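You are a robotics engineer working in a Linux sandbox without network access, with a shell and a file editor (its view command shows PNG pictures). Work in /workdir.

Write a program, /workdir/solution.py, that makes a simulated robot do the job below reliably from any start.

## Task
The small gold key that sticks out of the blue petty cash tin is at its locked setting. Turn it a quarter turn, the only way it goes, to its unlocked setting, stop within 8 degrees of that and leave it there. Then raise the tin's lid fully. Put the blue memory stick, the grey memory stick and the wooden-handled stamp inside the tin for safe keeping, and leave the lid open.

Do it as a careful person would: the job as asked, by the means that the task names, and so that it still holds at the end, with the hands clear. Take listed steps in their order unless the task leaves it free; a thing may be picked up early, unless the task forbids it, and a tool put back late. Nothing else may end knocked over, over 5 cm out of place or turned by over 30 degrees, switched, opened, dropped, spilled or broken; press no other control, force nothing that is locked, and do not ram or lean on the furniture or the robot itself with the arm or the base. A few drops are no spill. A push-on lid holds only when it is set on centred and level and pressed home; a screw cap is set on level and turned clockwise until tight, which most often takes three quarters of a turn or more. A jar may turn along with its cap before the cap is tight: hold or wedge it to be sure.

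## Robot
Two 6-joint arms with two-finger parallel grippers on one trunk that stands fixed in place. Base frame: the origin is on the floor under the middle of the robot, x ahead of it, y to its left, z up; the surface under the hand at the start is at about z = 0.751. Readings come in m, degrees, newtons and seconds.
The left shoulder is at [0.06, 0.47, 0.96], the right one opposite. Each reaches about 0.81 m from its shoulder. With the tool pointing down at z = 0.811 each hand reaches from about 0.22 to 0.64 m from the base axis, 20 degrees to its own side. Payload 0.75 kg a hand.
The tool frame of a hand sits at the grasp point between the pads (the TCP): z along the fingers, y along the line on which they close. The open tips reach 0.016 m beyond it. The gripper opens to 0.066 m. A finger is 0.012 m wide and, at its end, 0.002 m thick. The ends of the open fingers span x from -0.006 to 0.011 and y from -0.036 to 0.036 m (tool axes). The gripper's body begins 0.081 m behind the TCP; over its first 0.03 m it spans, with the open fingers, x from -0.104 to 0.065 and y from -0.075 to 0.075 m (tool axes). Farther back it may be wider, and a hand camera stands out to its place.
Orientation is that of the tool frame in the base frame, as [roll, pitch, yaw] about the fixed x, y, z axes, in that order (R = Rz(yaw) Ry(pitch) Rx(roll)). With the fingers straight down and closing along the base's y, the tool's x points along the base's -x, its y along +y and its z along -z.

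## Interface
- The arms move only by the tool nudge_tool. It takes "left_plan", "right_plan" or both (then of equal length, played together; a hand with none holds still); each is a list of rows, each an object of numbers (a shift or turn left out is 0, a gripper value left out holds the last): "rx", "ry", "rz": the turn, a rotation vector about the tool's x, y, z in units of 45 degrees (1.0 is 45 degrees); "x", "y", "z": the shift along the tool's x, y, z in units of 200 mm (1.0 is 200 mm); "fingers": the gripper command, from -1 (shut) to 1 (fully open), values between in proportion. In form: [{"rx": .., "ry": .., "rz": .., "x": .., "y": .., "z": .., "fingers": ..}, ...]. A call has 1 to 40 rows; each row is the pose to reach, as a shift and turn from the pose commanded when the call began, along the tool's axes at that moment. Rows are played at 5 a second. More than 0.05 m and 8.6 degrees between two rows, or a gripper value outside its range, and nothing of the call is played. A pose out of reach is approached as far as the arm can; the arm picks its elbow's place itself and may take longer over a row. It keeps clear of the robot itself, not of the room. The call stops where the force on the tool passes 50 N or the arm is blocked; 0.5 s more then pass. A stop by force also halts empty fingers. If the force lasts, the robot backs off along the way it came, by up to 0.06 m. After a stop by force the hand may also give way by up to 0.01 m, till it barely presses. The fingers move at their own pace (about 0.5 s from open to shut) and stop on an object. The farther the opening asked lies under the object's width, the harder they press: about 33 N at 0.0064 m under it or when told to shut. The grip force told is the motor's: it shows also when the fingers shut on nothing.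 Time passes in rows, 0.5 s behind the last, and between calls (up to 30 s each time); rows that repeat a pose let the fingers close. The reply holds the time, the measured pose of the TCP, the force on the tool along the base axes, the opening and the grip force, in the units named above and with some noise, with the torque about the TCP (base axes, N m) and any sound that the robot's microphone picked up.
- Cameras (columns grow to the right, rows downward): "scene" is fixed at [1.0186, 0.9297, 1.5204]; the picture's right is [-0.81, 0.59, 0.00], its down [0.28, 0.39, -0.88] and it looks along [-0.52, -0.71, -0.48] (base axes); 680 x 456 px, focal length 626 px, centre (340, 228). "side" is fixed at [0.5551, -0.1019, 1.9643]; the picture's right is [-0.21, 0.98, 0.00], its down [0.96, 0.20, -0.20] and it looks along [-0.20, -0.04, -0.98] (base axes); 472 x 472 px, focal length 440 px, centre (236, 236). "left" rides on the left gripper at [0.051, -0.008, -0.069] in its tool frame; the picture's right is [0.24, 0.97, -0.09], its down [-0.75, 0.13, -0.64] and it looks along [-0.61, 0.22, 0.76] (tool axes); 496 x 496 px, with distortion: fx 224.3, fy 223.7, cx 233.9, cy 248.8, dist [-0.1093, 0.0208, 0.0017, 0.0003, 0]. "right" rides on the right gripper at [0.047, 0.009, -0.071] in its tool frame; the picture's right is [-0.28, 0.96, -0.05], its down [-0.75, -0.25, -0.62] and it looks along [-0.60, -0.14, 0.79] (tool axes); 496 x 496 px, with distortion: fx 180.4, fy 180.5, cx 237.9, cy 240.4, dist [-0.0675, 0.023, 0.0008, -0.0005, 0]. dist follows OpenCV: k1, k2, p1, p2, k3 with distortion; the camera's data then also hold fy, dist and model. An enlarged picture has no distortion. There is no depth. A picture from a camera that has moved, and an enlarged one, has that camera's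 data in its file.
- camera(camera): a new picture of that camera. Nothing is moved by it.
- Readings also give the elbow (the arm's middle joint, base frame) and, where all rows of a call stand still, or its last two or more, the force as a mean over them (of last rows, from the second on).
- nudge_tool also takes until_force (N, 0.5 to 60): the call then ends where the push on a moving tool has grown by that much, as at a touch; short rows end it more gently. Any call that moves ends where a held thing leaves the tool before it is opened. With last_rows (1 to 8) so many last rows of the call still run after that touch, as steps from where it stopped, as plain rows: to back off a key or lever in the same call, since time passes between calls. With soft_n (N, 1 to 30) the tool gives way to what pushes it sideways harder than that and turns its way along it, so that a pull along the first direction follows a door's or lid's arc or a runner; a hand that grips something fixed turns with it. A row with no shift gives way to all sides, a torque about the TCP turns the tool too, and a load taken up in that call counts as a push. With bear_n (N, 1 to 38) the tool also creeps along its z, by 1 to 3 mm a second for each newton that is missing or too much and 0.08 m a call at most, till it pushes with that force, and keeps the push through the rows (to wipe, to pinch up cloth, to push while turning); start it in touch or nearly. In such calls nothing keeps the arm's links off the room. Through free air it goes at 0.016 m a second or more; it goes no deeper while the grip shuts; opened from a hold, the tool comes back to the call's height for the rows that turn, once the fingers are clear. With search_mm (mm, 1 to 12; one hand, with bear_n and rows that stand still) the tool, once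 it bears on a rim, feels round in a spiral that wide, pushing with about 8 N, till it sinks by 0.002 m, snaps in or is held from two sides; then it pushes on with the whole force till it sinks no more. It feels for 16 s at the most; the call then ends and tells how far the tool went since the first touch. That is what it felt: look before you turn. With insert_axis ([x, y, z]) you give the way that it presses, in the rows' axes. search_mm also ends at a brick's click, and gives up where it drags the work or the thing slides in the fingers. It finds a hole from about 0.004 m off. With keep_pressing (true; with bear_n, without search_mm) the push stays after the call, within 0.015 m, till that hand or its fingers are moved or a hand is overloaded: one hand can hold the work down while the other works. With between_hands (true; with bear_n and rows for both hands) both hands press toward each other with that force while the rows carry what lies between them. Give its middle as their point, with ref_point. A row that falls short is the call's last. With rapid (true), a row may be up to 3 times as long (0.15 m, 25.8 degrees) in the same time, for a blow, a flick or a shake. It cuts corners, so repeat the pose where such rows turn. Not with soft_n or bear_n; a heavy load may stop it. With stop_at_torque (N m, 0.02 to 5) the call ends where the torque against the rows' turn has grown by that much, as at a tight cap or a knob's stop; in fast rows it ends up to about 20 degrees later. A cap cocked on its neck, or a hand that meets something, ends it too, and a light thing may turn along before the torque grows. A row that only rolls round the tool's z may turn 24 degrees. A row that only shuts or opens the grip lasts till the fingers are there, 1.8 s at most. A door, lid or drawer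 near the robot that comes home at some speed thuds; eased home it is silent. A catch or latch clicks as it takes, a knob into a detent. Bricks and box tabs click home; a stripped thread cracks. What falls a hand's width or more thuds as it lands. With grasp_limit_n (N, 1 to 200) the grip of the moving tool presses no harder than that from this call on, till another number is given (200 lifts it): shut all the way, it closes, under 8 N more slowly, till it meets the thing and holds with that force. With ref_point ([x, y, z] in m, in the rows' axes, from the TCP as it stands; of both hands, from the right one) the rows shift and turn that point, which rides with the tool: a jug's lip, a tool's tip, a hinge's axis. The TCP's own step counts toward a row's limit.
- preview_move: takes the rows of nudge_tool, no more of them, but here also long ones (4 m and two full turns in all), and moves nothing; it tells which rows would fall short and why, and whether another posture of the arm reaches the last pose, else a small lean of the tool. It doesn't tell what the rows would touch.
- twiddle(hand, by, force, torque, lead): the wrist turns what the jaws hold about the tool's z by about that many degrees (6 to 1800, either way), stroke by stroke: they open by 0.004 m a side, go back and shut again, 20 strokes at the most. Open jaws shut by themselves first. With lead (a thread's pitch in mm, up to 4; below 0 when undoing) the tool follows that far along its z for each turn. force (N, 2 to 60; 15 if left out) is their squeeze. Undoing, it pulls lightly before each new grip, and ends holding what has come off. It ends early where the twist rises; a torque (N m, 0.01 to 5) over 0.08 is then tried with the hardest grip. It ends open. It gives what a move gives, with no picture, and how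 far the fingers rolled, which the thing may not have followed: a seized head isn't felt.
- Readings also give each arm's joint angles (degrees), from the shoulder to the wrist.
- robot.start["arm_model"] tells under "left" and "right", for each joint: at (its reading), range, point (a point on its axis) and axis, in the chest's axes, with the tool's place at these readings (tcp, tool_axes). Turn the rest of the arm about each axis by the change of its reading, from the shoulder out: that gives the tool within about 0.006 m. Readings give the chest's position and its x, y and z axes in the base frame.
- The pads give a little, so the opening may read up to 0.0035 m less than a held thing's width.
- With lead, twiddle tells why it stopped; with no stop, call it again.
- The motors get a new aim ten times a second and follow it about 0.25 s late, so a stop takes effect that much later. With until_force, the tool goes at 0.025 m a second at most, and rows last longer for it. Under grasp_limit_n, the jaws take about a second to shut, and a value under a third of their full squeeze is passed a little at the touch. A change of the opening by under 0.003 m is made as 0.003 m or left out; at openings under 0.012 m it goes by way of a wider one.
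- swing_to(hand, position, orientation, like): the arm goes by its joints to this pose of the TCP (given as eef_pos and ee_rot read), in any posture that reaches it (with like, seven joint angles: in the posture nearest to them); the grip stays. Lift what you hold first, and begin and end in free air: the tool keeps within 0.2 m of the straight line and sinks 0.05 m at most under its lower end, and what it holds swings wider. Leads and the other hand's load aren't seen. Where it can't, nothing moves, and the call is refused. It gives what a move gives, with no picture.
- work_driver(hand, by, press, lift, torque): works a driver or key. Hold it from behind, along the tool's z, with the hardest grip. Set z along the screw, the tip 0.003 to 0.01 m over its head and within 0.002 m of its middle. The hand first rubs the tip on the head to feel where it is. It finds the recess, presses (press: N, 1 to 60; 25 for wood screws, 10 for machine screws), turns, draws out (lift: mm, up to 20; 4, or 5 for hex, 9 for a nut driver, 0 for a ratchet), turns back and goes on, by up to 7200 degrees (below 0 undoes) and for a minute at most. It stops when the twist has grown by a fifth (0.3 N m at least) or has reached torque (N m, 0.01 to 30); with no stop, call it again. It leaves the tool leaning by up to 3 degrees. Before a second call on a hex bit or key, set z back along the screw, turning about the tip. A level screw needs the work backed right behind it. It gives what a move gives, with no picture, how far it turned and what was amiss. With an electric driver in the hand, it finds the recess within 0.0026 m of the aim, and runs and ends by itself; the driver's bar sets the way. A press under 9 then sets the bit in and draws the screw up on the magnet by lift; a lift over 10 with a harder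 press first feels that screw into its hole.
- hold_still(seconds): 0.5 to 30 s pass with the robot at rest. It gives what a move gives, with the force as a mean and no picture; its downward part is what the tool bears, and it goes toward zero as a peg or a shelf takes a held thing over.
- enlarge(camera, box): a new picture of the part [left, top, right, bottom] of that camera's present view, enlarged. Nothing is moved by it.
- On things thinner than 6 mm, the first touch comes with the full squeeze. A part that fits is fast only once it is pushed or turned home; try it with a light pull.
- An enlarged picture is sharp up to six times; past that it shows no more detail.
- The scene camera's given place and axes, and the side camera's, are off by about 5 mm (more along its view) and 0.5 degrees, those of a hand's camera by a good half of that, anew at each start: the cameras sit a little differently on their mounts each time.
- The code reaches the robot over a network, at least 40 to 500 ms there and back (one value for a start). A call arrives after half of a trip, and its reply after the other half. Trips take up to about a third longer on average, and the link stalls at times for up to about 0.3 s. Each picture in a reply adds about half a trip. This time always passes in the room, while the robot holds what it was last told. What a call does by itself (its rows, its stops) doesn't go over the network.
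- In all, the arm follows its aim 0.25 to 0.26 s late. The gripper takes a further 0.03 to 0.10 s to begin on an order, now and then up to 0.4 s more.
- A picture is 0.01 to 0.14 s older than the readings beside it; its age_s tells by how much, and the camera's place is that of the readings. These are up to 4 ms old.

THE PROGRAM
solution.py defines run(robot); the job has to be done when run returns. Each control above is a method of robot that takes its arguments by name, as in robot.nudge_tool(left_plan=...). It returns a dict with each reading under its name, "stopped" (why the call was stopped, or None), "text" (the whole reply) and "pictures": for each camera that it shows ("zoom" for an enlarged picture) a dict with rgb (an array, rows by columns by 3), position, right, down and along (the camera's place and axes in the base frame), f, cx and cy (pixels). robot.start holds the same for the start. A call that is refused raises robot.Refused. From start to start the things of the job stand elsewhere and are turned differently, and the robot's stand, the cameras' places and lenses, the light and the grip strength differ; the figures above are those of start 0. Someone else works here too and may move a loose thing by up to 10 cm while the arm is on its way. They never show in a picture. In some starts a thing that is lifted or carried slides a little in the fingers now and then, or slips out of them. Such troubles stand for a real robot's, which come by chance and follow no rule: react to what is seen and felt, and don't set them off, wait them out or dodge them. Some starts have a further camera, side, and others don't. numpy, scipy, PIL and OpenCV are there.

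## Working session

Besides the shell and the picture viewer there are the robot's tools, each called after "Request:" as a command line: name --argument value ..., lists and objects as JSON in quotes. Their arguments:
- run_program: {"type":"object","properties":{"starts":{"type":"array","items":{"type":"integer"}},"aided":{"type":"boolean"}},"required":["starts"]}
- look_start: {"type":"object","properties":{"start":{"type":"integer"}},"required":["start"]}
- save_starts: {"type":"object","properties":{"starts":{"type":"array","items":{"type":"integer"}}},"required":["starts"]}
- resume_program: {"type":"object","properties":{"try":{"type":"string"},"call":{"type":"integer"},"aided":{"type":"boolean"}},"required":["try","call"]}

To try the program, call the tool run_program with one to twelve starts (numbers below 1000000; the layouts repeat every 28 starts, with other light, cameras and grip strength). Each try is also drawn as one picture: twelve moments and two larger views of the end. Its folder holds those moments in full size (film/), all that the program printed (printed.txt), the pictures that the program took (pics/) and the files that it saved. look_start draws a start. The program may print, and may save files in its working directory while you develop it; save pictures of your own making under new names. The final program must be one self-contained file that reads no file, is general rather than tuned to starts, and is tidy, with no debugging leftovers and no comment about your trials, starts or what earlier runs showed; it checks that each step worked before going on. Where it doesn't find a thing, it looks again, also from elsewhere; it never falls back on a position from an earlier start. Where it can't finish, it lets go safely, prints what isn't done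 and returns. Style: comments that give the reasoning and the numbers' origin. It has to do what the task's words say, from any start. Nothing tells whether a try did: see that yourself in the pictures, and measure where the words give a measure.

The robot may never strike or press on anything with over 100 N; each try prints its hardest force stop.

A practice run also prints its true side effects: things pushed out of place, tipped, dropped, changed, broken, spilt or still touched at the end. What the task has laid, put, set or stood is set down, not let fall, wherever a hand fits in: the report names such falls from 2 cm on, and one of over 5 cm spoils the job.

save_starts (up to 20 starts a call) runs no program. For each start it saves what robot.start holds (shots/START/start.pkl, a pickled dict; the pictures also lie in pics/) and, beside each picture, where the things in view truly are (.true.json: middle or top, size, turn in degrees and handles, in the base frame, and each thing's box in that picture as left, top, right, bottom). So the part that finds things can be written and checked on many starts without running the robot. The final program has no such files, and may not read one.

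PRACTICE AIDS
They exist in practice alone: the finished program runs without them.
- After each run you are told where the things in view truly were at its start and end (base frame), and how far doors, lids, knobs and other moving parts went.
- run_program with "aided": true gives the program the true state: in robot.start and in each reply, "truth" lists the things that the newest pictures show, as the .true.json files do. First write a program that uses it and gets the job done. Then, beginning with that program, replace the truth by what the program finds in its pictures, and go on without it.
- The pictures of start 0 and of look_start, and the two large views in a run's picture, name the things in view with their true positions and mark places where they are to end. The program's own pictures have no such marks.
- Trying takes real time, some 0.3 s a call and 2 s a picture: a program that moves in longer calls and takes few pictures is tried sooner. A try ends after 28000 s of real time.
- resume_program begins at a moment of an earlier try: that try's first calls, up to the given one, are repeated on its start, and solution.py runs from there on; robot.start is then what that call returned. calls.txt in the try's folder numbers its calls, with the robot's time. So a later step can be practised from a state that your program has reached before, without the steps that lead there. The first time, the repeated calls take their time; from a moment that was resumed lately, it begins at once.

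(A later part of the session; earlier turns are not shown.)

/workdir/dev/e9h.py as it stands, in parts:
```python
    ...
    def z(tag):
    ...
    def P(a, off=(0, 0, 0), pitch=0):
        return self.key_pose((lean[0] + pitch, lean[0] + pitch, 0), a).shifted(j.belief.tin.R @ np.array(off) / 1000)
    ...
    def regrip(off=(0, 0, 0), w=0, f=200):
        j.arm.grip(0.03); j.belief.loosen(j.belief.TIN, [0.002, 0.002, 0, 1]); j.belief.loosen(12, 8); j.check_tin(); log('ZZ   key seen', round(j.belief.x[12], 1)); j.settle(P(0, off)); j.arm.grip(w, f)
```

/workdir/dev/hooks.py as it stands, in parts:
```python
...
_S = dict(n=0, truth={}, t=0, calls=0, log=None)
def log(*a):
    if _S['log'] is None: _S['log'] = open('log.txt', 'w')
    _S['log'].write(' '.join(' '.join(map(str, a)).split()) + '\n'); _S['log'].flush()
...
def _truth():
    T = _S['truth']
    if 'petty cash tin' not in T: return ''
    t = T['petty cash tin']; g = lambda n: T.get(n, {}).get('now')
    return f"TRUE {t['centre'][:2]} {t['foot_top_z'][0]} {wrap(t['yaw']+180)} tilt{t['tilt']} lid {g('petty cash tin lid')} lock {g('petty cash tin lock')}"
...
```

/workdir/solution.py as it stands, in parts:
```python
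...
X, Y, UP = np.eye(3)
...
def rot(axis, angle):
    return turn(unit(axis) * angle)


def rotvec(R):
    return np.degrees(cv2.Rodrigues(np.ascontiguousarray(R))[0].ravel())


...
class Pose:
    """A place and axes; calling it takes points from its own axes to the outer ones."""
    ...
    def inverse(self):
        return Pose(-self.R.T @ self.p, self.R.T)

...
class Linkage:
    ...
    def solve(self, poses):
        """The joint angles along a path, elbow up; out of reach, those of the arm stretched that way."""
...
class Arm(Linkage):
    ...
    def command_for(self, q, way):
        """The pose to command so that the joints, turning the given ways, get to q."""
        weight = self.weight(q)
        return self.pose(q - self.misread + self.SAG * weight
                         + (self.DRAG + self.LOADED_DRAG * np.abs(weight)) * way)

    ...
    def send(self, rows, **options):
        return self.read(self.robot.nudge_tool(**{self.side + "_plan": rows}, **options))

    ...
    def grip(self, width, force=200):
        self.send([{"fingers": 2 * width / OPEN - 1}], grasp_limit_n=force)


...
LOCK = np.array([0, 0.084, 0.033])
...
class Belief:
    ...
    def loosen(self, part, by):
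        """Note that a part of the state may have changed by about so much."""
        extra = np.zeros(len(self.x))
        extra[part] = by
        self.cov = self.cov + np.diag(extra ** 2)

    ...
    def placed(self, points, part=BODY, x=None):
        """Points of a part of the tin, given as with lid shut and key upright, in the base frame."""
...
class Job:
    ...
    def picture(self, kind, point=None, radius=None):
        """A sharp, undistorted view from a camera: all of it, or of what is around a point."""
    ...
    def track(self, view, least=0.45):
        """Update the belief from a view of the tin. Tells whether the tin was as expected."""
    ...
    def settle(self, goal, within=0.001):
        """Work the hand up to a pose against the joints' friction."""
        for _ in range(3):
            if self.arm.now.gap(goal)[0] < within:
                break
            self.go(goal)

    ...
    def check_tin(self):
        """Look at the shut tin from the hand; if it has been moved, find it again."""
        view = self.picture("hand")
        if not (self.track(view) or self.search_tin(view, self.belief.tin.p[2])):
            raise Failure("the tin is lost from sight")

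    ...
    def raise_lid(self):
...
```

View /workdir/dev/m1.png

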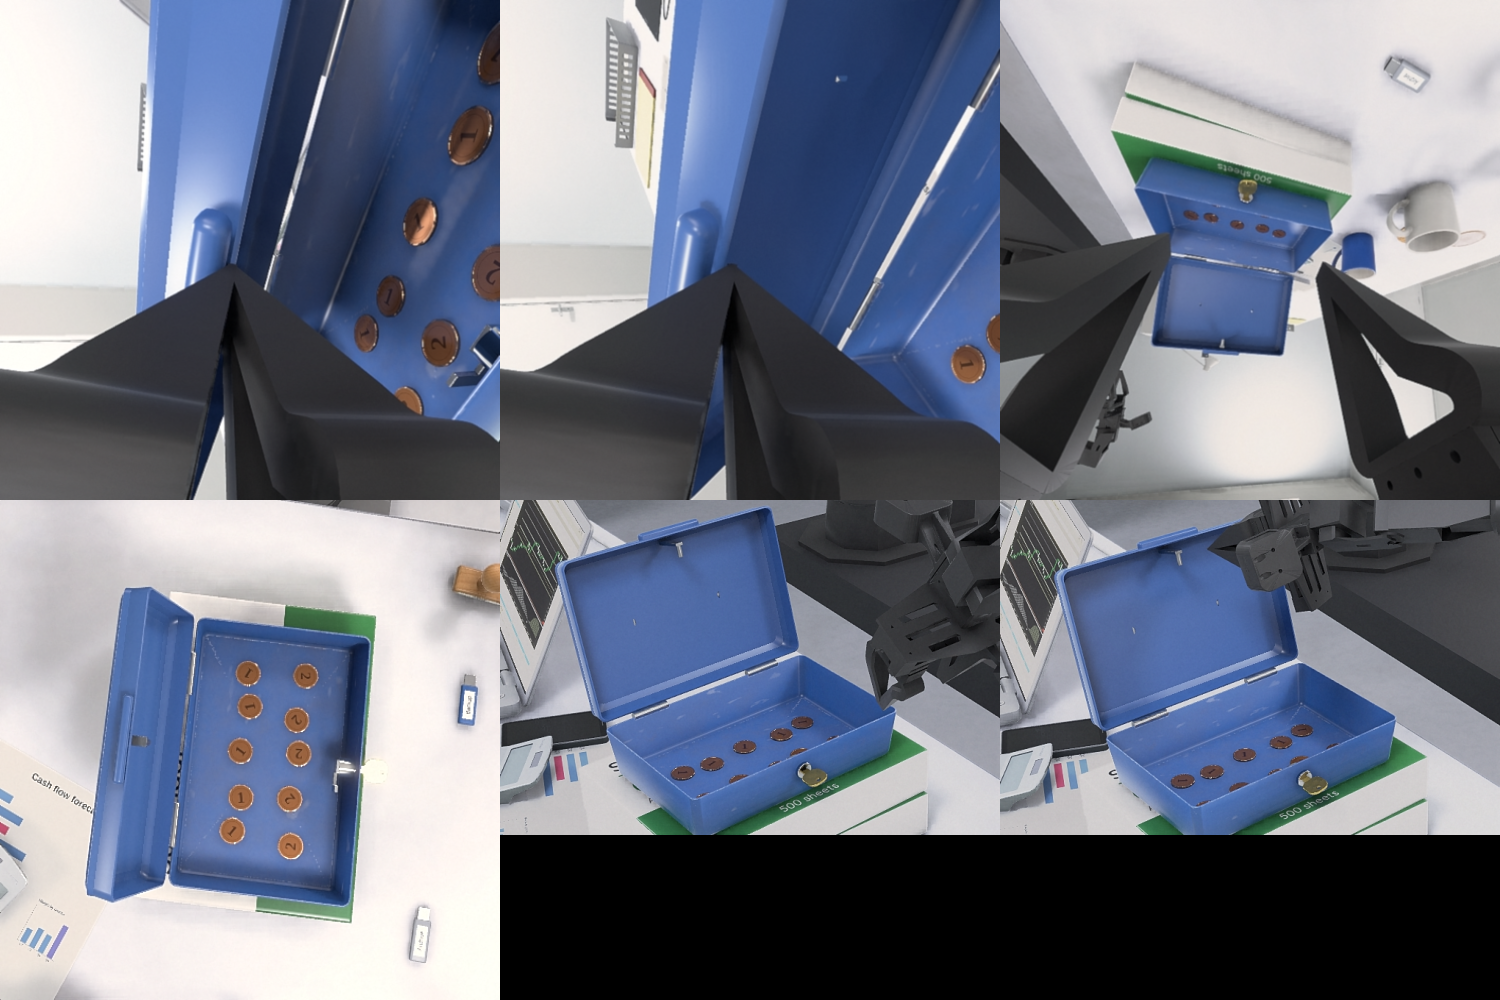

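```bash
cd /workdir && cat > dev/e9b.py <<'E'
    o = (0, 6, 0)
    regrip(o)
    for a in (20, 28, 34, 38, 42, 46, 50, 54, 58, 64):
        mv(P(a, o)); l = z(a)
        if l > 5: break
E
cat src/*.py dev/e9h.py dev/e9b.py dev/hooks.py > solution.py
```

```text
(no output)
```

Request:
run_program --starts '[23,40,46]' --aided true

```text
start 23: the program ran to its end; ended at 58 s after 49 calls; force stops 0; side effects: cash key is still touched; picture: runs/016_start23/film.png
truly, at the start (base frame, m): petty cash tin lock middle [0.475, 0.123, 0.894], turned to 0.0 degrees (shut 0.0, open 90.0); petty cash tin lid middle [0.482, 0.053, 0.936], turned to -0.0 degrees (shut 0.0, open 105.0); backup memory stick middle [0.36, 0.204, 0.759], turned 97.0 degrees; archive memory stick middle [0.638, 0.209, 0.759], turned 93.0 degrees; petty cash tin middle [0.482, 0.05, 0.886], turned -174.0 degrees; paid stamp middle [0.299, 0.275, 0.794], turned -129.0 degrees; petty cash key middle [0.472, 0.141, 0.892], turned -174.0 degrees; laptop lid middle [0.555, -0.568, 0.881], turned to 116.3 degrees (shut 0.0, open 116.0)
truly, at the end (base frame, m): petty cash tin lock middle [0.474, 0.121, 0.894], turned to 0.3 degrees (shut 0.0, open 90.0); petty cash tin lid middle [0.479, 0.051, 0.936], turned to -0.0 degrees (shut 0.0, open 105.0); backup memory stick middle [0.36, 0.204, 0.759], turned 97.0 degrees; archive memory stick middle [0.638, 0.209, 0.759], turned 93.0 degrees; petty cash tin middle [0.48, 0.048, 0.886], turned -175.0 degrees; paid stamp middle [0.299, 0.275, 0.794], turned -129.0 degrees; petty cash key middle [0.472, 0.142, 0.893], turned -172.0 degrees; ream of paper middle [0.497, 0.015, 0.833], turned -171.0 degrees; ream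 of paper middle [0.497, 0.015, 0.781], turned -173.0 degrees; pen pot middle [0.749, 0.319, 0.807], turned 174.0 degrees; water glass middle [0.809, 0.188, 0.8], turned 119.0 degrees; laptop lid middle [0.555, -0.568, 0.881], turned to 116.3 degrees (shut 0.0, open 116.0); water bottle middle [0.833, 0.36, 0.862], turned 92.0 degrees; lid middle [0.833, 0.36, 0.965], turned 92.0 degrees; mug middle [0.914, 0.106, 0.807], turned 55.0 degrees
truly, parts that move: petty cash tin lock turns from 0 (shut) to 90 (open) degrees: 0 at the start, 0 to 0.6 on the way, 0.3 at the end; petty cash tin lid turns from 0 (shut) to 105 (open) degrees: -0 at the start, -0 to -0 on the way, -0 at the end; laptop lid turns from 0 (shut) to 116 (open) degrees: 116.3 at the start, 116.3 to 116.3 on the way, 116.3 at the end

start 40: the program ran to its end; ended at 38 s after 35 calls; force stops 0; side effects: cash key is still touched; picture: runs/016_start40/film.png
truly, at the start (base frame, m): petty cash tin lid middle [0.461, 0.307, 0.925], turned to -0.0 degrees (shut 0.0, open 105.0); backup memory stick middle [0.283, 0.383, 0.749], turned 130.0 degrees; archive memory stick middle [0.492, 0.542, 0.749], turned 123.0 degrees; petty cash tin middle [0.462, 0.305, 0.875], turned -136.0 degrees; paid stamp middle [0.232, 0.331, 0.784], turned -33.0 degrees; petty cash key middle [0.399, 0.37, 0.881], turned -136.0 degrees; ream of paper middle [0.466, 0.285, 0.823], turned -139.0 degrees
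truly, at the end (base frame, m): petty cash tin lock middle [0.412, 0.36, 0.882], turned to 33.8 degrees (shut 0.0, open 90.0); petty cash tin lid middle [0.461, 0.308, 0.925], turned to -0.0 degrees (shut 0.0, open 105.0); backup memory stick middle [0.283, 0.383, 0.749], turned 130.0 degrees; archive memory stick middle [0.492, 0.542, 0.749], turned 123.0 degrees; petty cash tin middle [0.462, 0.306, 0.875], turned -136.0 degrees; paid stamp middle [0.232, 0.331, 0.784], turned -33.0 degrees; petty cash key middle [0.399, 0.372, 0.882], turned -136.0 degrees; ream of paper middle [0.466, 0.285, 0.823], turned -139.0 degrees; ream of paper middle [0.466, 0.285, 0.771], turned -141.0 degrees; water bottle middle [0.532, 0.71, 0.851], turned 160.0 degrees; lid middle [0.532, 0.71, 0.955], turned 160.0 degrees; water glass middle [0.66, 0.687, 0.792], turned 83.0 degrees; mug middle [0.77, 0.563, 0.795], turned 126.0 degrees; forecast sheet middle [0.771, 0.215, 0.745], its own corners [[0.945, 0.162, 0.745], [0.879, 0.362, 0.745], [0.597, 0.269, 0.745], [0.663, 0.069, 0.745]], 100% lying open; coaster middle [0.781, 0.549, 0.747], turned 161.0 degrees
truly, parts that move: petty cash tin lid turns from 0 (shut) to 105 (open) degrees: -0 at the start, -0 to -0 on the way, -0 at the end; petty cash tin lock turns from 0 (shut) to 90 (open) degrees: 0 at the start, 0 to 33.8 on the way, 33.8 at the end

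start 46: the program crashed; ended at 9 s after 7 calls; force stops 0; side effects: none; picture: runs/016_start46/film.png
truly, at the start (base frame, m): petty cash tin lock middle [0.525, -0.349, 0.894], turned to 0.0 degrees (shut 0.0, open 90.0); petty cash tin lid middle [0.52, -0.42, 0.936], turned to -0.0 degrees (shut 0.0, open 105.0); backup memory stick middle [0.447, -0.249, 0.759], turned 85.0 degrees; archive memory stick middle [0.697, -0.294, 0.759], turned 89.0 degrees; petty cash tin middle [0.52, -0.422, 0.886], turned 176.0 degrees; paid stamp middle [0.371, -0.281, 0.794], turned -124.0 degrees; petty cash key middle [0.526, -0.331, 0.892], turned 176.0 degrees
truly, at the end (base frame, m): petty cash tin lock middle [0.525, -0.349, 0.894], turned to 0.0 degrees (shut 0.0, open 90.0); petty cash tin lid middle [0.52, -0.42, 0.936], turned to -0.0 degrees (shut 0.0, open 105.0); backup memory stick middle [0.447, -0.249, 0.759], turned 85.0 degrees; archive memory stick middle [0.697, -0.294, 0.759], turned 89.0 degrees; petty cash tin middle [0.52, -0.422, 0.886], turned 176.0 degrees; paid stamp middle [0.371, -0.281, 0.794], turned -124.0 degrees; petty cash key middle [0.526, -0.331, 0.892], turned 176.0 degrees; ream of paper middle [0.516, -0.461, 0.833], turned 177.0 degrees; ream of paper middle [0.516, -0.461, 0.781], turned 175.0 degrees; pen pot middle [0.762, -0.479, 0.801], turned 125.0 degrees; lid middle [0.87, -0.191, 0.965], turned 122.0 degrees; water bottle middle [0.87, -0.191, 0.862], turned 122.0 degrees; mug middle [0.431, -0.681, 0.806], turned -154.0 degrees; water glass middle [0.913, -0.313, 0.801], turned 47.0 degrees
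truly, parts that move: petty cash tin lock turns from 0 (shut) to 90 (open) degrees: 0 at the start, 0 to 0 on the way, 0 at the end; petty cash tin lid turns from 0 (shut) to 105 (open) degrees: -0 at the start, -0 to -0 on the way, -0 at the end
Traceback (most recent call last):
  File "solution.py", line 922, in run
    try: _run(_Robot(robot))
         ~~~~^^^^^^^^^^^^^^^
  File "solution.py", line 836, in run
    self.go(self.key_pose(lean, 0, 0.03), width=0.04)
    ~~~~~~~^^^^^^^^^^^^^^^^^^^^^^^^^^^^^^^^^^^^^^^^^^
  File "solution.py", line 704, in go
    if not self.arm.move(*goals, **how):
           ~~~~~~~~~~~~~^^^^^^^^^^^^^^^
  File "solution.py", line 367, in move
    raise Failure("a pose is out of the arm's reach")
<run_path>.Failure: a pose is out of the arm's reach
```

```bash
cd /workdir && for d in runs/016*; do echo == $d; grep -hE "^(ZZ|!!|CRASH)" $d/log.txt | cut -c1-220; done
```

```text
== runs/016_start23
ZZ key seen 7.2
ZZ 20 lock 0.3 key [-0. 21.1 1. ] -174.0 89 tin [0.482, 0.05] -174.0 w 0.0008 gf 33.3 roll 19.6 T [-0.01 -0.17 -0.04] F [-11. 5. 4.] h 23 tt 0 [0.859, 0.912]
ZZ 28 lock 0.5 key [ 0.1 22.1 0. ] -174.0 90 tin [0.482, 0.05] -174.0 w 0.001 gf 33.1 roll 27.5 T [-0.09 -0.26 -0.22] F [-7. 4. 6.] h 21 tt 0 [0.859, 0.912]
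ZZ 34 lock 0.5 key [-0. 21.1 0. ] -175.0 91 tin [0.481, 0.049] -174.0 w 0.0013 gf 32.7 roll 33.1 T [ 0.01 -0.32 -0.02] F [-6. 3. -0.] h 21 tt 0 [0.859, 0.912]
ZZ 38 lock 0.6 key [-0. 21.1 1. ] -173.0 88 tin [0.482, 0.049] -174.0 w 0.001 gf 33.2 roll 37.1 T [ 0.08 -0.36 0.35] F [ 5. -1. -0.] h 21 tt 0 [0.859, 0.912]
ZZ 42 lock 0.6 key [-0. 21.1 1. ] -172.0 87 tin [0.482, 0.05] -174.0 w 0.0013 gf 33.2 roll 40.8 T [-0.01 -0.36 0.27] F [10. -3. -4.] h 20 tt 0 [0.859, 0.912]
ZZ 46 lock 0.6 key [-0. 21.1 1. ] -173.0 89 tin [0.481, 0.049] -174.0 w 0.0013 gf 32.8 roll 44.8 T [ 0.15 -0.35 0.36] F [-9. 4. 4.] h 19 tt 0 [0.859, 0.912]
ZZ 50 lock 0.5 key [ 0.1 22.1 1. ] -173.0 89 tin [0.481, 0.048] -174.0 w 0.0013 gf 33.2 roll 49.2 T [-0.22 -0.32 0.2 ] F [12. -4. -3.] h 17 tt 0 [0.859, 0.912]
ZZ 54 lock 0.5 key [-0.9 22.2 0. ] -177.0 93 tin [0.481, 0.048] -174.0 w 0.0013 gf 33.3 roll 53.1 T [ 0.18 -0.32 -0.18] F [ 3. -3. 4.] h 17 tt 0 [0.859, 0.912]
ZZ 58 lock 0.4 key [ 0.2 23.1 1. ] -172.0 88 tin [0.481, 0.047] -174.0 w 0.0013 gf 33.3 roll 57.5 T [-0.27 -0.29 0.14] F [-5. 1. 0.] h 15 tt 0 [0.859, 0.912]
ZZ 64 lock 0.3 key [ 0.3 24.1 1. ] -172.0 88 tin [0.48, 0.048] -175.0 w 0.001 gf 32.7 roll 63.2 T [-0.19 -0.17 0.1 ] F [ 4. -0. 0.] h 14 tt 0 [0.859, 0.912]
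== runs/016_start40
ZZ key seen 2.7
ZZ 20 lock 0.2 key [ 0.3 21.9 0. ] -136.0 90 tin [0.462, 0.305] -136.0 w 0.001 gf 29.9 roll 19.5 T [ 0.33 -0.26 0.09] F [-7. 0. 8.] h 21 tt 0 [0.849, 0.902]
ZZ 28 lock 0.4 key [-0.4 21.2 1. ] -136.0 90 tin [0.462, 0.306] -136.0 w 0.0013 gf 30.2 roll 27.3 T [ 0.25 -0.38 0.2 ] F [-6. 5. 8.] h 21 tt 0 [0.849, 0.902]
ZZ 34 lock 0.5 key [-0.4 21.2 1. ] -135.0 89 tin [0.463, 0.307] -136.0 w 0.0013 gf 29.9 roll 33.3 T [ 0.13 -0.38 0.14] F [-3. 6. 6.] h 21 tt 0 [0.849, 0.902]
ZZ 38 lock 0.6 key [ 0.3 20.5 1. ] -134.0 87 tin [0.463, 0.306] -136.0 w 0.0013 gf 30.5 roll 36.9 T [ 0.12 -0.41 0.56] F [-5. 6. 8.] h 21 tt 0 [0.849, 0.902]
ZZ 42 lock 0.6 key [ 0.3 21.9 2. ] -133.0 86 tin [0.463, 0.306] -136.0 w 0.0013 gf 30.1 roll 41.1 T [ 0.13 -0.42 0.46] F [-8. 2. 9.] h 21 tt 0 [0.849, 0.902]
ZZ 46 lock 33.8 key [ 0.3 21.9 1. ] -136.0 88 tin [0.462, 0.306] -136.0 w 0.001 gf 30.1 roll 46.0 T [ 0.09 -0.1 0.32] F [-7. 2. 8.] h 18 tt 0 [0.849, 0.902]
== runs/016_start46
CRASH Traceback (most recent call last): File "solution.py", line 922, in run try: _run(_Robot(robot)) ~~~~^^^^^^^^^^^^^^^ File "solution.py", line 836, in run self.go(self.key_pose(lean, 0, 0.03), width=0.04) ~~~~~~~^^^
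```

```bash
cd /workdir && cat > dev/e9b.py <<'E'
    o = (0, 6, 0)
    regrip(o)
    mv(*[P(a, o) for a in range(0, 106, 7)]); z(105); mv(P(92, o)); z(92)
    j.arm.grip(0.02); mv(P(90, (0, 30, 0)), speed=0.06); j.belief.x[12] = 90; j.belief.loosen(12, 10); j.belief.loosen(j.belief.TIN, [0.003, 0.003, 0, 2]); j.check_tin()
    j.raise_lid(); log('ZZ lid', j.belief.x[11], _truth())
    mv(P(90, (0, 90, 100))); mv(P(90, (0, 30, 0)), width=0.04); j.track(j.picture('hand')); mv(P(90, o), speed=0.04); j.track(j.picture('hand')); j.settle(P(90, o)); j.arm.grip(0)
    mv(*[P(a, o) for a in range(90, 19, -7)]); z(20)
    for a in (10, 0, -10, -20, 0, 8, 16, 20, 24, 28):
        mv(P(a, o)); l = z(a)
E
cat src/*.py dev/e9h.py dev/e9b.py dev/hooks.py > solution.py
```

```text
(no output)
```

Request:
run_program --starts '[0]' --aided true

```text
start 0: the program ran to its end; ended at 101 s after 81 calls; force stops 0; side effects: cash key is still touched; picture: runs/017_start0/film.png
truly, at the start (base frame, m): petty cash tin lock middle [0.529, 0.09, 0.889], turned to 0.0 degrees (shut 0.0, open 90.0); petty cash tin lid middle [0.535, 0.02, 0.931], turned to -0.0 degrees (shut 0.0, open 105.0); backup memory stick middle [0.429, 0.224, 0.755], turned 93.0 degrees; archive memory stick middle [0.678, 0.212, 0.755], turned 91.0 degrees; petty cash tin middle [0.535, 0.017, 0.881], turned -174.0 degrees; paid stamp middle [0.303, 0.22, 0.79], turned 86.0 degrees; petty cash key middle [0.527, 0.108, 0.888], turned -174.0 degrees; laptop lid middle [0.553, -0.583, 0.876], turned to 116.3 degrees (shut 0.0, open 116.0)
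truly, at the end (base frame, m): petty cash tin lock middle [0.53, 0.089, 0.889], turned to 6.3 degrees (shut 0.0, open 90.0); petty cash tin lid middle [0.548, -0.114, 0.989], turned to 105.0 degrees (shut 0.0, open 105.0); backup memory stick middle [0.429, 0.224, 0.755], turned 93.0 degrees; cash box top [0.536, 0.016, 0.859], turned -175.0 degrees; archive memory stick middle [0.678, 0.212, 0.755], turned 91.0 degrees; petty cash tin middle [0.536, 0.016, 0.881], turned -175.0 degrees; paid stamp middle [0.303, 0.22, 0.79], turned 86.0 degrees; petty cash key middle [0.528, 0.106, 0.887], turned -176.0 degrees; coin middle [0.525, 0.045, 0.86], turned -81.0 degrees; coin middle [0.57, 0.044, 0.86], turned -128.0 degrees; coin middle [0.494, 0.037, 0.86], turned -34.0 degrees; coin middle [0.613, 0.053, 0.86], turned -175.0 degrees; coin middle [0.45, 0.038, 0.86], turned 13.0 degrees; ream of paper middle [0.533, 0.002, 0.829], turned -175.0 degrees; coin middle [0.535, -0.012, 0.86], turned 154.0 degrees; coin middle [0.578, -0.003, 0.86], turned 107.0 degrees
truly, parts that move: petty cash tin lock turns from 0 (shut) to 90 (open) degrees: 0 at the start, 0 to 90 on the way, 6.3 at the end; petty cash tin lid turns from 0 (shut) to 105 (open) degrees: -0 at the start, -0 to 105 on the way, 105 at the end; laptop lid turns from 0 (shut) to 116 (open) degrees: 116.3 at the start, 116.3 to 116.3 on the way, 116.3 at the end
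```

```bash
cd /workdir && for d in runs/017*; do echo == $d; grep -hE "^(ZZ|!!|CRASH)" $d/log.txt | cut -c1-220; grep -E "match" $d/log.txt | cut -c1-250 | tail -11; done
```

```text
== runs/017_start0
ZZ key seen 3.3
ZZ 105 lock 90.0 key [ 0.1 21.1 0. ] 3.0 89 tin [0.534, 0.017] -174.0 w 0.0008 gf 33.0 roll 104.7 T [ 0.14 -0.1 0.25] F [-14. 5. 3.] h 8 tt 0 [0.855, 0.909]
ZZ 92 lock 84.4 key [ 0.1 21.1 0. ] 2.0 90 tin [0.534, 0.017] -174.0 w 0.0008 gf 33.2 roll 92.0 T [ 0.35 -0.01 -0.08] F [-10. 6. 6.] h 3 tt 0 [0.855, 0.908]
ZZ lid 106.07815946624525 TRUE [0.535, 0.016] 0.855 5.0 tilt0 lid 105.0 lock 84.4
ZZ 20 lock 18.1 key [ 0. 21.1 -1. ] -176.0 91 tin [0.535, 0.016] -175.0 w 0.0008 gf 33.0 roll 20.2 T [-0.14 0.04 -0.24] F [13. -4. -6.] h 22 tt 0 [0.855, 0.908]
ZZ 10 lock 10.1 key [ 0. 21.1 -1. ] -176.0 91 tin [0.535, 0.016] -175.0 w 0.0008 gf 33.1 roll 9.9 T [-0.37 0.09 -0.25] F [14. -4. -8.] h 23 tt 0 [0.855, 0.908]
ZZ 0 lock 9.7 key [ 1. 21. -1.] -176.0 91 tin [0.536, 0.015] -175.0 w 0.0008 gf 32.9 roll 0.1 T [-0. 0.08 -0.16] F [ 3. -0. 2.] h 23 tt 0 [0.855, 0.908]
ZZ -10 lock 8.0 key [ 0. 21.1 -1. ] -175.0 91 tin [0.536, 0.015] -175.0 w 0.0008 gf 33.7 roll -9.5 T [-0.16 0.17 -0.14] F [ 9. -3. -3.] h 23 tt 0 [0.855, 0.908]
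ZZ -20 lock 1.8 key [ 0. 21.1 -1. ] -174.0 92 tin [0.537, 0.015] -175.0 w 0.0008 gf 33.3 roll -19.5 T [-0.2 0.17 0.05] F [ 0. -1. -1.] h 24 tt 0 [0.855, 0.908]
ZZ 0 lock 1.7 key [ 0. 21.1 -1. ] -175.0 92 tin [0.536, 0.015] -175.0 w 0.0008 gf 33.5 roll -0.4 T [-0.26 -0.02 -0.1 ] F [-14. 5. 3.] h 24 tt 0 [0.855, 0.908]
ZZ 8 lock 1.8 key [ 0. 21.1 -1. ] -175.0 92 tin [0.536, 0.015] -175.0 w 0.0008 gf 33.1 roll 7.7 T [-0.26 -0.17 -0.37] F [-6. 3. 5.] h 24 tt 0 [0.855, 0.908]
ZZ 16 lock 1.8 key [ 0. 21.1 -1. ] -175.0 92 tin [0.536, 0.015] -175.0 w 0.0008 gf 33.3 roll 15.5 T [ 0.07 -0.09 0.06] F [-10. 3. 6.] h 24 tt 0 [0.855, 0.908]
ZZ 20 lock 1.9 key [ 0. 21.1 -1. ] -175.0 92 tin [0.536, 0.016] -175.0 w 0.0008 gf 32.2 roll 19.2 T [ 0.05 -0.15 0.16] F [-13. 4. 6.] h 24 tt 0 [0.855, 0.908]
ZZ 24 lock 2.5 key [ 0. 21.1 -1. ] -176.0 92 tin [0.536, 0.016] -175.0 w 0.0008 gf 33.1 roll 23.2 T [ 0.03 -0.18 0. ] F [-7. 3. 6.] h 22 tt 0 [0.855, 0.908]
ZZ 28 lock 6.2 key [ 0. 21.1 -1. ] -176.0 92 tin [0.536, 0.016] -175.0 w 0.0008 gf 33.3 roll 27.1 T [ 0.02 -0.21 -0.01] F [-4. 2. 6.] h 22 tt 0 [0.855, 0.908]
match tin r15 q=0.72 tin [0.535 0.022 0.85 ] 5.5 s-0.000 lid 0.0 key 0.0 tip [ 0. 91.6 33.9] innov [-0.1 -0.3 -0.1] dq [-0.5 0.5 0.3 -0.5 0.3 -0.7] TRUE [0.535, 0.017] 0.855 6.0 tilt0 lid -0.0 lock 0.0
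match tin r20 q=0.75 tin [0.536 0.021 0.85 ] 5.6 s-0.001 lid 0.1 key 3.3 tip [ 1. 91.7 32.6] innov [-0. 0.5 -0.1] dq [-0.6 0.5 0.3 -0.5 0.4 -0.7] TRUE [0.535, 0.017] 0.855 6.0 tilt0 lid -0.0 lock 0.0
match tin r33 q=0.87 tin [0.534 0.022 0.85 ] 5.8 s-0.001 lid 0.1 key 98.1 tip [ 0.9 121. 32. ] innov [ 2.2 -0.4 0.5] dq [-0.6 0.3 0.3 -0.7 0.1 -0.6] TRUE [0.534, 0.017] 0.855 6.0 tilt0 lid -0.0 lock 84.4
match tin r14 q=0.85 tin [0.534 0.022 0.85 ] 5.8 s-0.001 lid 0.1 key 97.5 tip [ -0.6 119. 47.4] innov [0.2 0.1 0.2] dq [-0.6 0.3 0.3 -0.8 -0. -0.6] TRUE [0.534, 0.017] 0.855 6.0 tilt0 lid -0.0 lock 84.4
match tin r60 q=0.75 tin [0.535 0.021 0.85 ] 5.9 s-0.001 lid 7.9 key 96.9 tip [-1.7 84.1 75.4] innov [-1.1 0.5 0.4] dq [-0.5 0.2 0.3 -0.8 -0.1 -0.5] TRUE [0.534, 0.017] 0.855 6.0 tilt0 lid 7.7 lock 84.4
match tin r60 q=0.42 tin [0.54 0.018 0.851] 5.2 s-0.001 lid 39.0 key 96.6 tip [ -5.5 47.9 161.6] innov [-7.1 2. 0.8] dq [-0.3 -0.1 0.4 -0.6 -0.2 -0.3] TRUE [0.535, 0.016] 0.855 5.0 tilt0 lid 38.7 lock 84.4
match tin r60 q=0.81 tin [0.537 0.02 0.85 ] 5.6 s-0.001 lid 69.6 key 96.9 tip [ -0.7 -27.7 214.9] innov [-2.3 -0.2 0.2] dq [-0.4 0.2 0.3 -0.6 -0.2 -0.3] TRUE [0.535, 0.016] 0.855 5.0 tilt0 lid 69.6 lock 84.4
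match tin r60 q=0.95 tin [0.539 0.019 0.85 ] 5.8 s-0.000 lid 109.7 key 96.8 tip [ -4.1 -97.8 227.3] innov [-3.9 0.6 1.8] dq [-0.2 0.2 0.1 -0.7 -0.3 -0.4] TRUE [0.535, 0.016] 0.855 5.0 tilt0 lid 105.0 lock 84.4
match tin r27 q=0.83 tin [0.54 0.018 0.849] 5.9 s0.001 lid 106.1 key 96.8 tip [-22.5 45.2 268.9] innov [ 1.8 -0.4 0.1] dq [-0.2 0.7 -0.3 -0.4 -0.5 -0.2] TRUE [0.535, 0.016] 0.855 5.0 tilt0 lid 105.0 lock 84.4
match tin r29 q=0.93 tin [0.54 0.017 0.847] 5.5 s0.001 lid 105.8 key 96.5 tip [ -0.3 125.1 35.6] innov [-0.3 3.3 1.2] dq [-0.5 0.6 -0.1 -0.6 -0.3 -0.7] TRUE [0.535, 0.016] 0.855 5.0 tilt0 lid 105.0 lock 84.4
match tin r16 q=0.88 tin [0.54 0.017 0.847] 5.5 s0.001 lid 105.7 key 96.4 tip [ 0.3 99.1 34.5] innov [-0.3 0.5 0.2] dq [-0.6 0.6 -0. -0.6 -0.2 -0.6] TRUE [0.535, 0.016] 0.855 5.0 tilt0 lid 105.0 lock 84.4
```

```bash
cd /workdir
cat > dev/e9b.py <<'E'
    o = (0, 6, 0)
    regrip(o)
    def fast(angles, pure=False):
        arm = j.arm; rows = []
        for a in angles:
            if pure: aim = arm.aim * Pose([0, 0, 0], rot(UP, -(a - angles[-1])))
            else: aim = arm.command_for(arm.solve([P(a, (0, 4, 0))])[0], 0)
            step = arm.aim.inverse() * aim
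            rows.append(dict(zip(("x", "y", "z", "rx", "ry", "rz"), np.r_[step.p / 0.2, rotvec(step.R) / 45].round(6).tolist())))
        try:
            t = _S['t']; arm.send(rows, rapid=True); arm.aim = aim; log('ZZ took', _S['t'] - t)
        except robot.Refused as e: log('ZZ refused', e)
    mv(P(-3, o))
    for k in range(1):
        fast([22, 47, 54, 30, 10]); 
        if z('fast') > 5: return
    mv(P(-12, o))
    fast([56, 56, -12], True)
    if z('pure') > 5: return
    mv(P(10, o))
    fast([34, 50, 26, 50, 26, 50, 26, 50, 26, 50, 26, 50, 26, 50, 26, 50, 26, 50, 26, 50, 26, 10])
    if z('shake') > 5: return
    j.arm.grip(0.04); mv(P(0, o)); j.picture('hand', j.belief.placed(LOCK), 0.02); mv(P(90, o)); j.picture('hand', j.belief.placed(LOCK), 0.02)
    mv(P(90, (0, 40, 0))); j.picture('side', j.belief.placed(LOCK), 0.02); j.picture('scene', j.belief.placed(LOCK), 0.02)
E
cat src/*.py dev/e9h.py dev/e9b.py dev/hooks.py > solution.py
```

```text
(no output)
```

Request:
run_program --starts '[23]' --aided true

```text
start 23: the program ran to its end; ended at 30 s after 23 calls; force stops 0; side effects: cash key is still touched; picture: runs/018_start23/film.png
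truly, at the start (base frame, m): petty cash tin lock middle [0.475, 0.123, 0.894], turned to 0.0 degrees (shut 0.0, open 90.0); petty cash tin lid middle [0.482, 0.053, 0.936], turned to -0.0 degrees (shut 0.0, open 105.0); backup memory stick middle [0.36, 0.204, 0.759], turned 97.0 degrees; archive memory stick middle [0.638, 0.209, 0.759], turned 93.0 degrees; petty cash tin middle [0.482, 0.05, 0.886], turned -174.0 degrees; paid stamp middle [0.299, 0.275, 0.794], turned -129.0 degrees; petty cash key middle [0.472, 0.141, 0.892], turned -174.0 degrees; laptop lid middle [0.555, -0.568, 0.881], turned to 116.3 degrees (shut 0.0, open 116.0)
truly, at the end (base frame, m): petty cash tin lock middle [0.474, 0.122, 0.894], turned to 10.0 degrees (shut 0.0, open 90.0); petty cash tin lid middle [0.481, 0.051, 0.936], turned to -0.0 degrees (shut 0.0, open 105.0); backup memory stick middle [0.36, 0.204, 0.759], turned 97.0 degrees; archive memory stick middle [0.638, 0.209, 0.759], turned 93.0 degrees; petty cash tin middle [0.481, 0.049, 0.886], turned -174.0 degrees; paid stamp middle [0.299, 0.275, 0.794], turned -129.0 degrees; petty cash key middle [0.471, 0.139, 0.892], turned -175.0 degrees; ream of paper middle [0.497, 0.015, 0.833], turned -171.0 degrees; ream of paper middle [0.497, 0.015, 0.781], turned -173.0 degrees; pen pot middle [0.749, 0.319, 0.807], turned 174.0 degrees; water glass middle [0.809, 0.188, 0.8], turned 119.0 degrees; laptop lid middle [0.555, -0.568, 0.881], turned to 116.3 degrees (shut 0.0, open 116.0); water bottle middle [0.833, 0.36, 0.862], turned 92.0 degrees; lid middle [0.833, 0.36, 0.965], turned 92.0 degrees
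truly, parts that move: petty cash tin lock turns from 0 (shut) to 90 (open) degrees: 0 at the start, 0 to 10.1 on the way, 10 at the end; petty cash tin lid turns from 0 (shut) to 105 (open) degrees: -0 at the start, -0 to -0 on the way, -0 at the end; laptop lid turns from 0 (shut) to 116 (open) degrees: 116.3 at the start, 116.3 to 116.3 on the way, 116.3 at the end
```

```bash
cd /workdir && for d in runs/018*; do echo == $d; grep -hE "^(ZZ|!!|CRASH|REF)" $d/log.txt | cut -c1-220; ls $d; done
```

```text
== runs/018_start23
ZZ key seen 2.0
ZZ took 1.7999999999999972
ZZ fast lock 10.0 key [ 0. 21.1 0. ] -175.0 90 tin [0.481, 0.049] -174.0 w 0.0008 gf 33.1 roll 10.2 T [ 0.28 0.03 -0.07] F [-1. 2. 1.] h 22 tt 0 [0.859, 0.912]
calls.txt
film
film.png
log.txt
moves.pkl
pics
printed.txt
solution.py
v01.pkl
v02.pkl
v03.pkl
v04.pkl
v05.pkl
v06.pkl
v07.pkl
```

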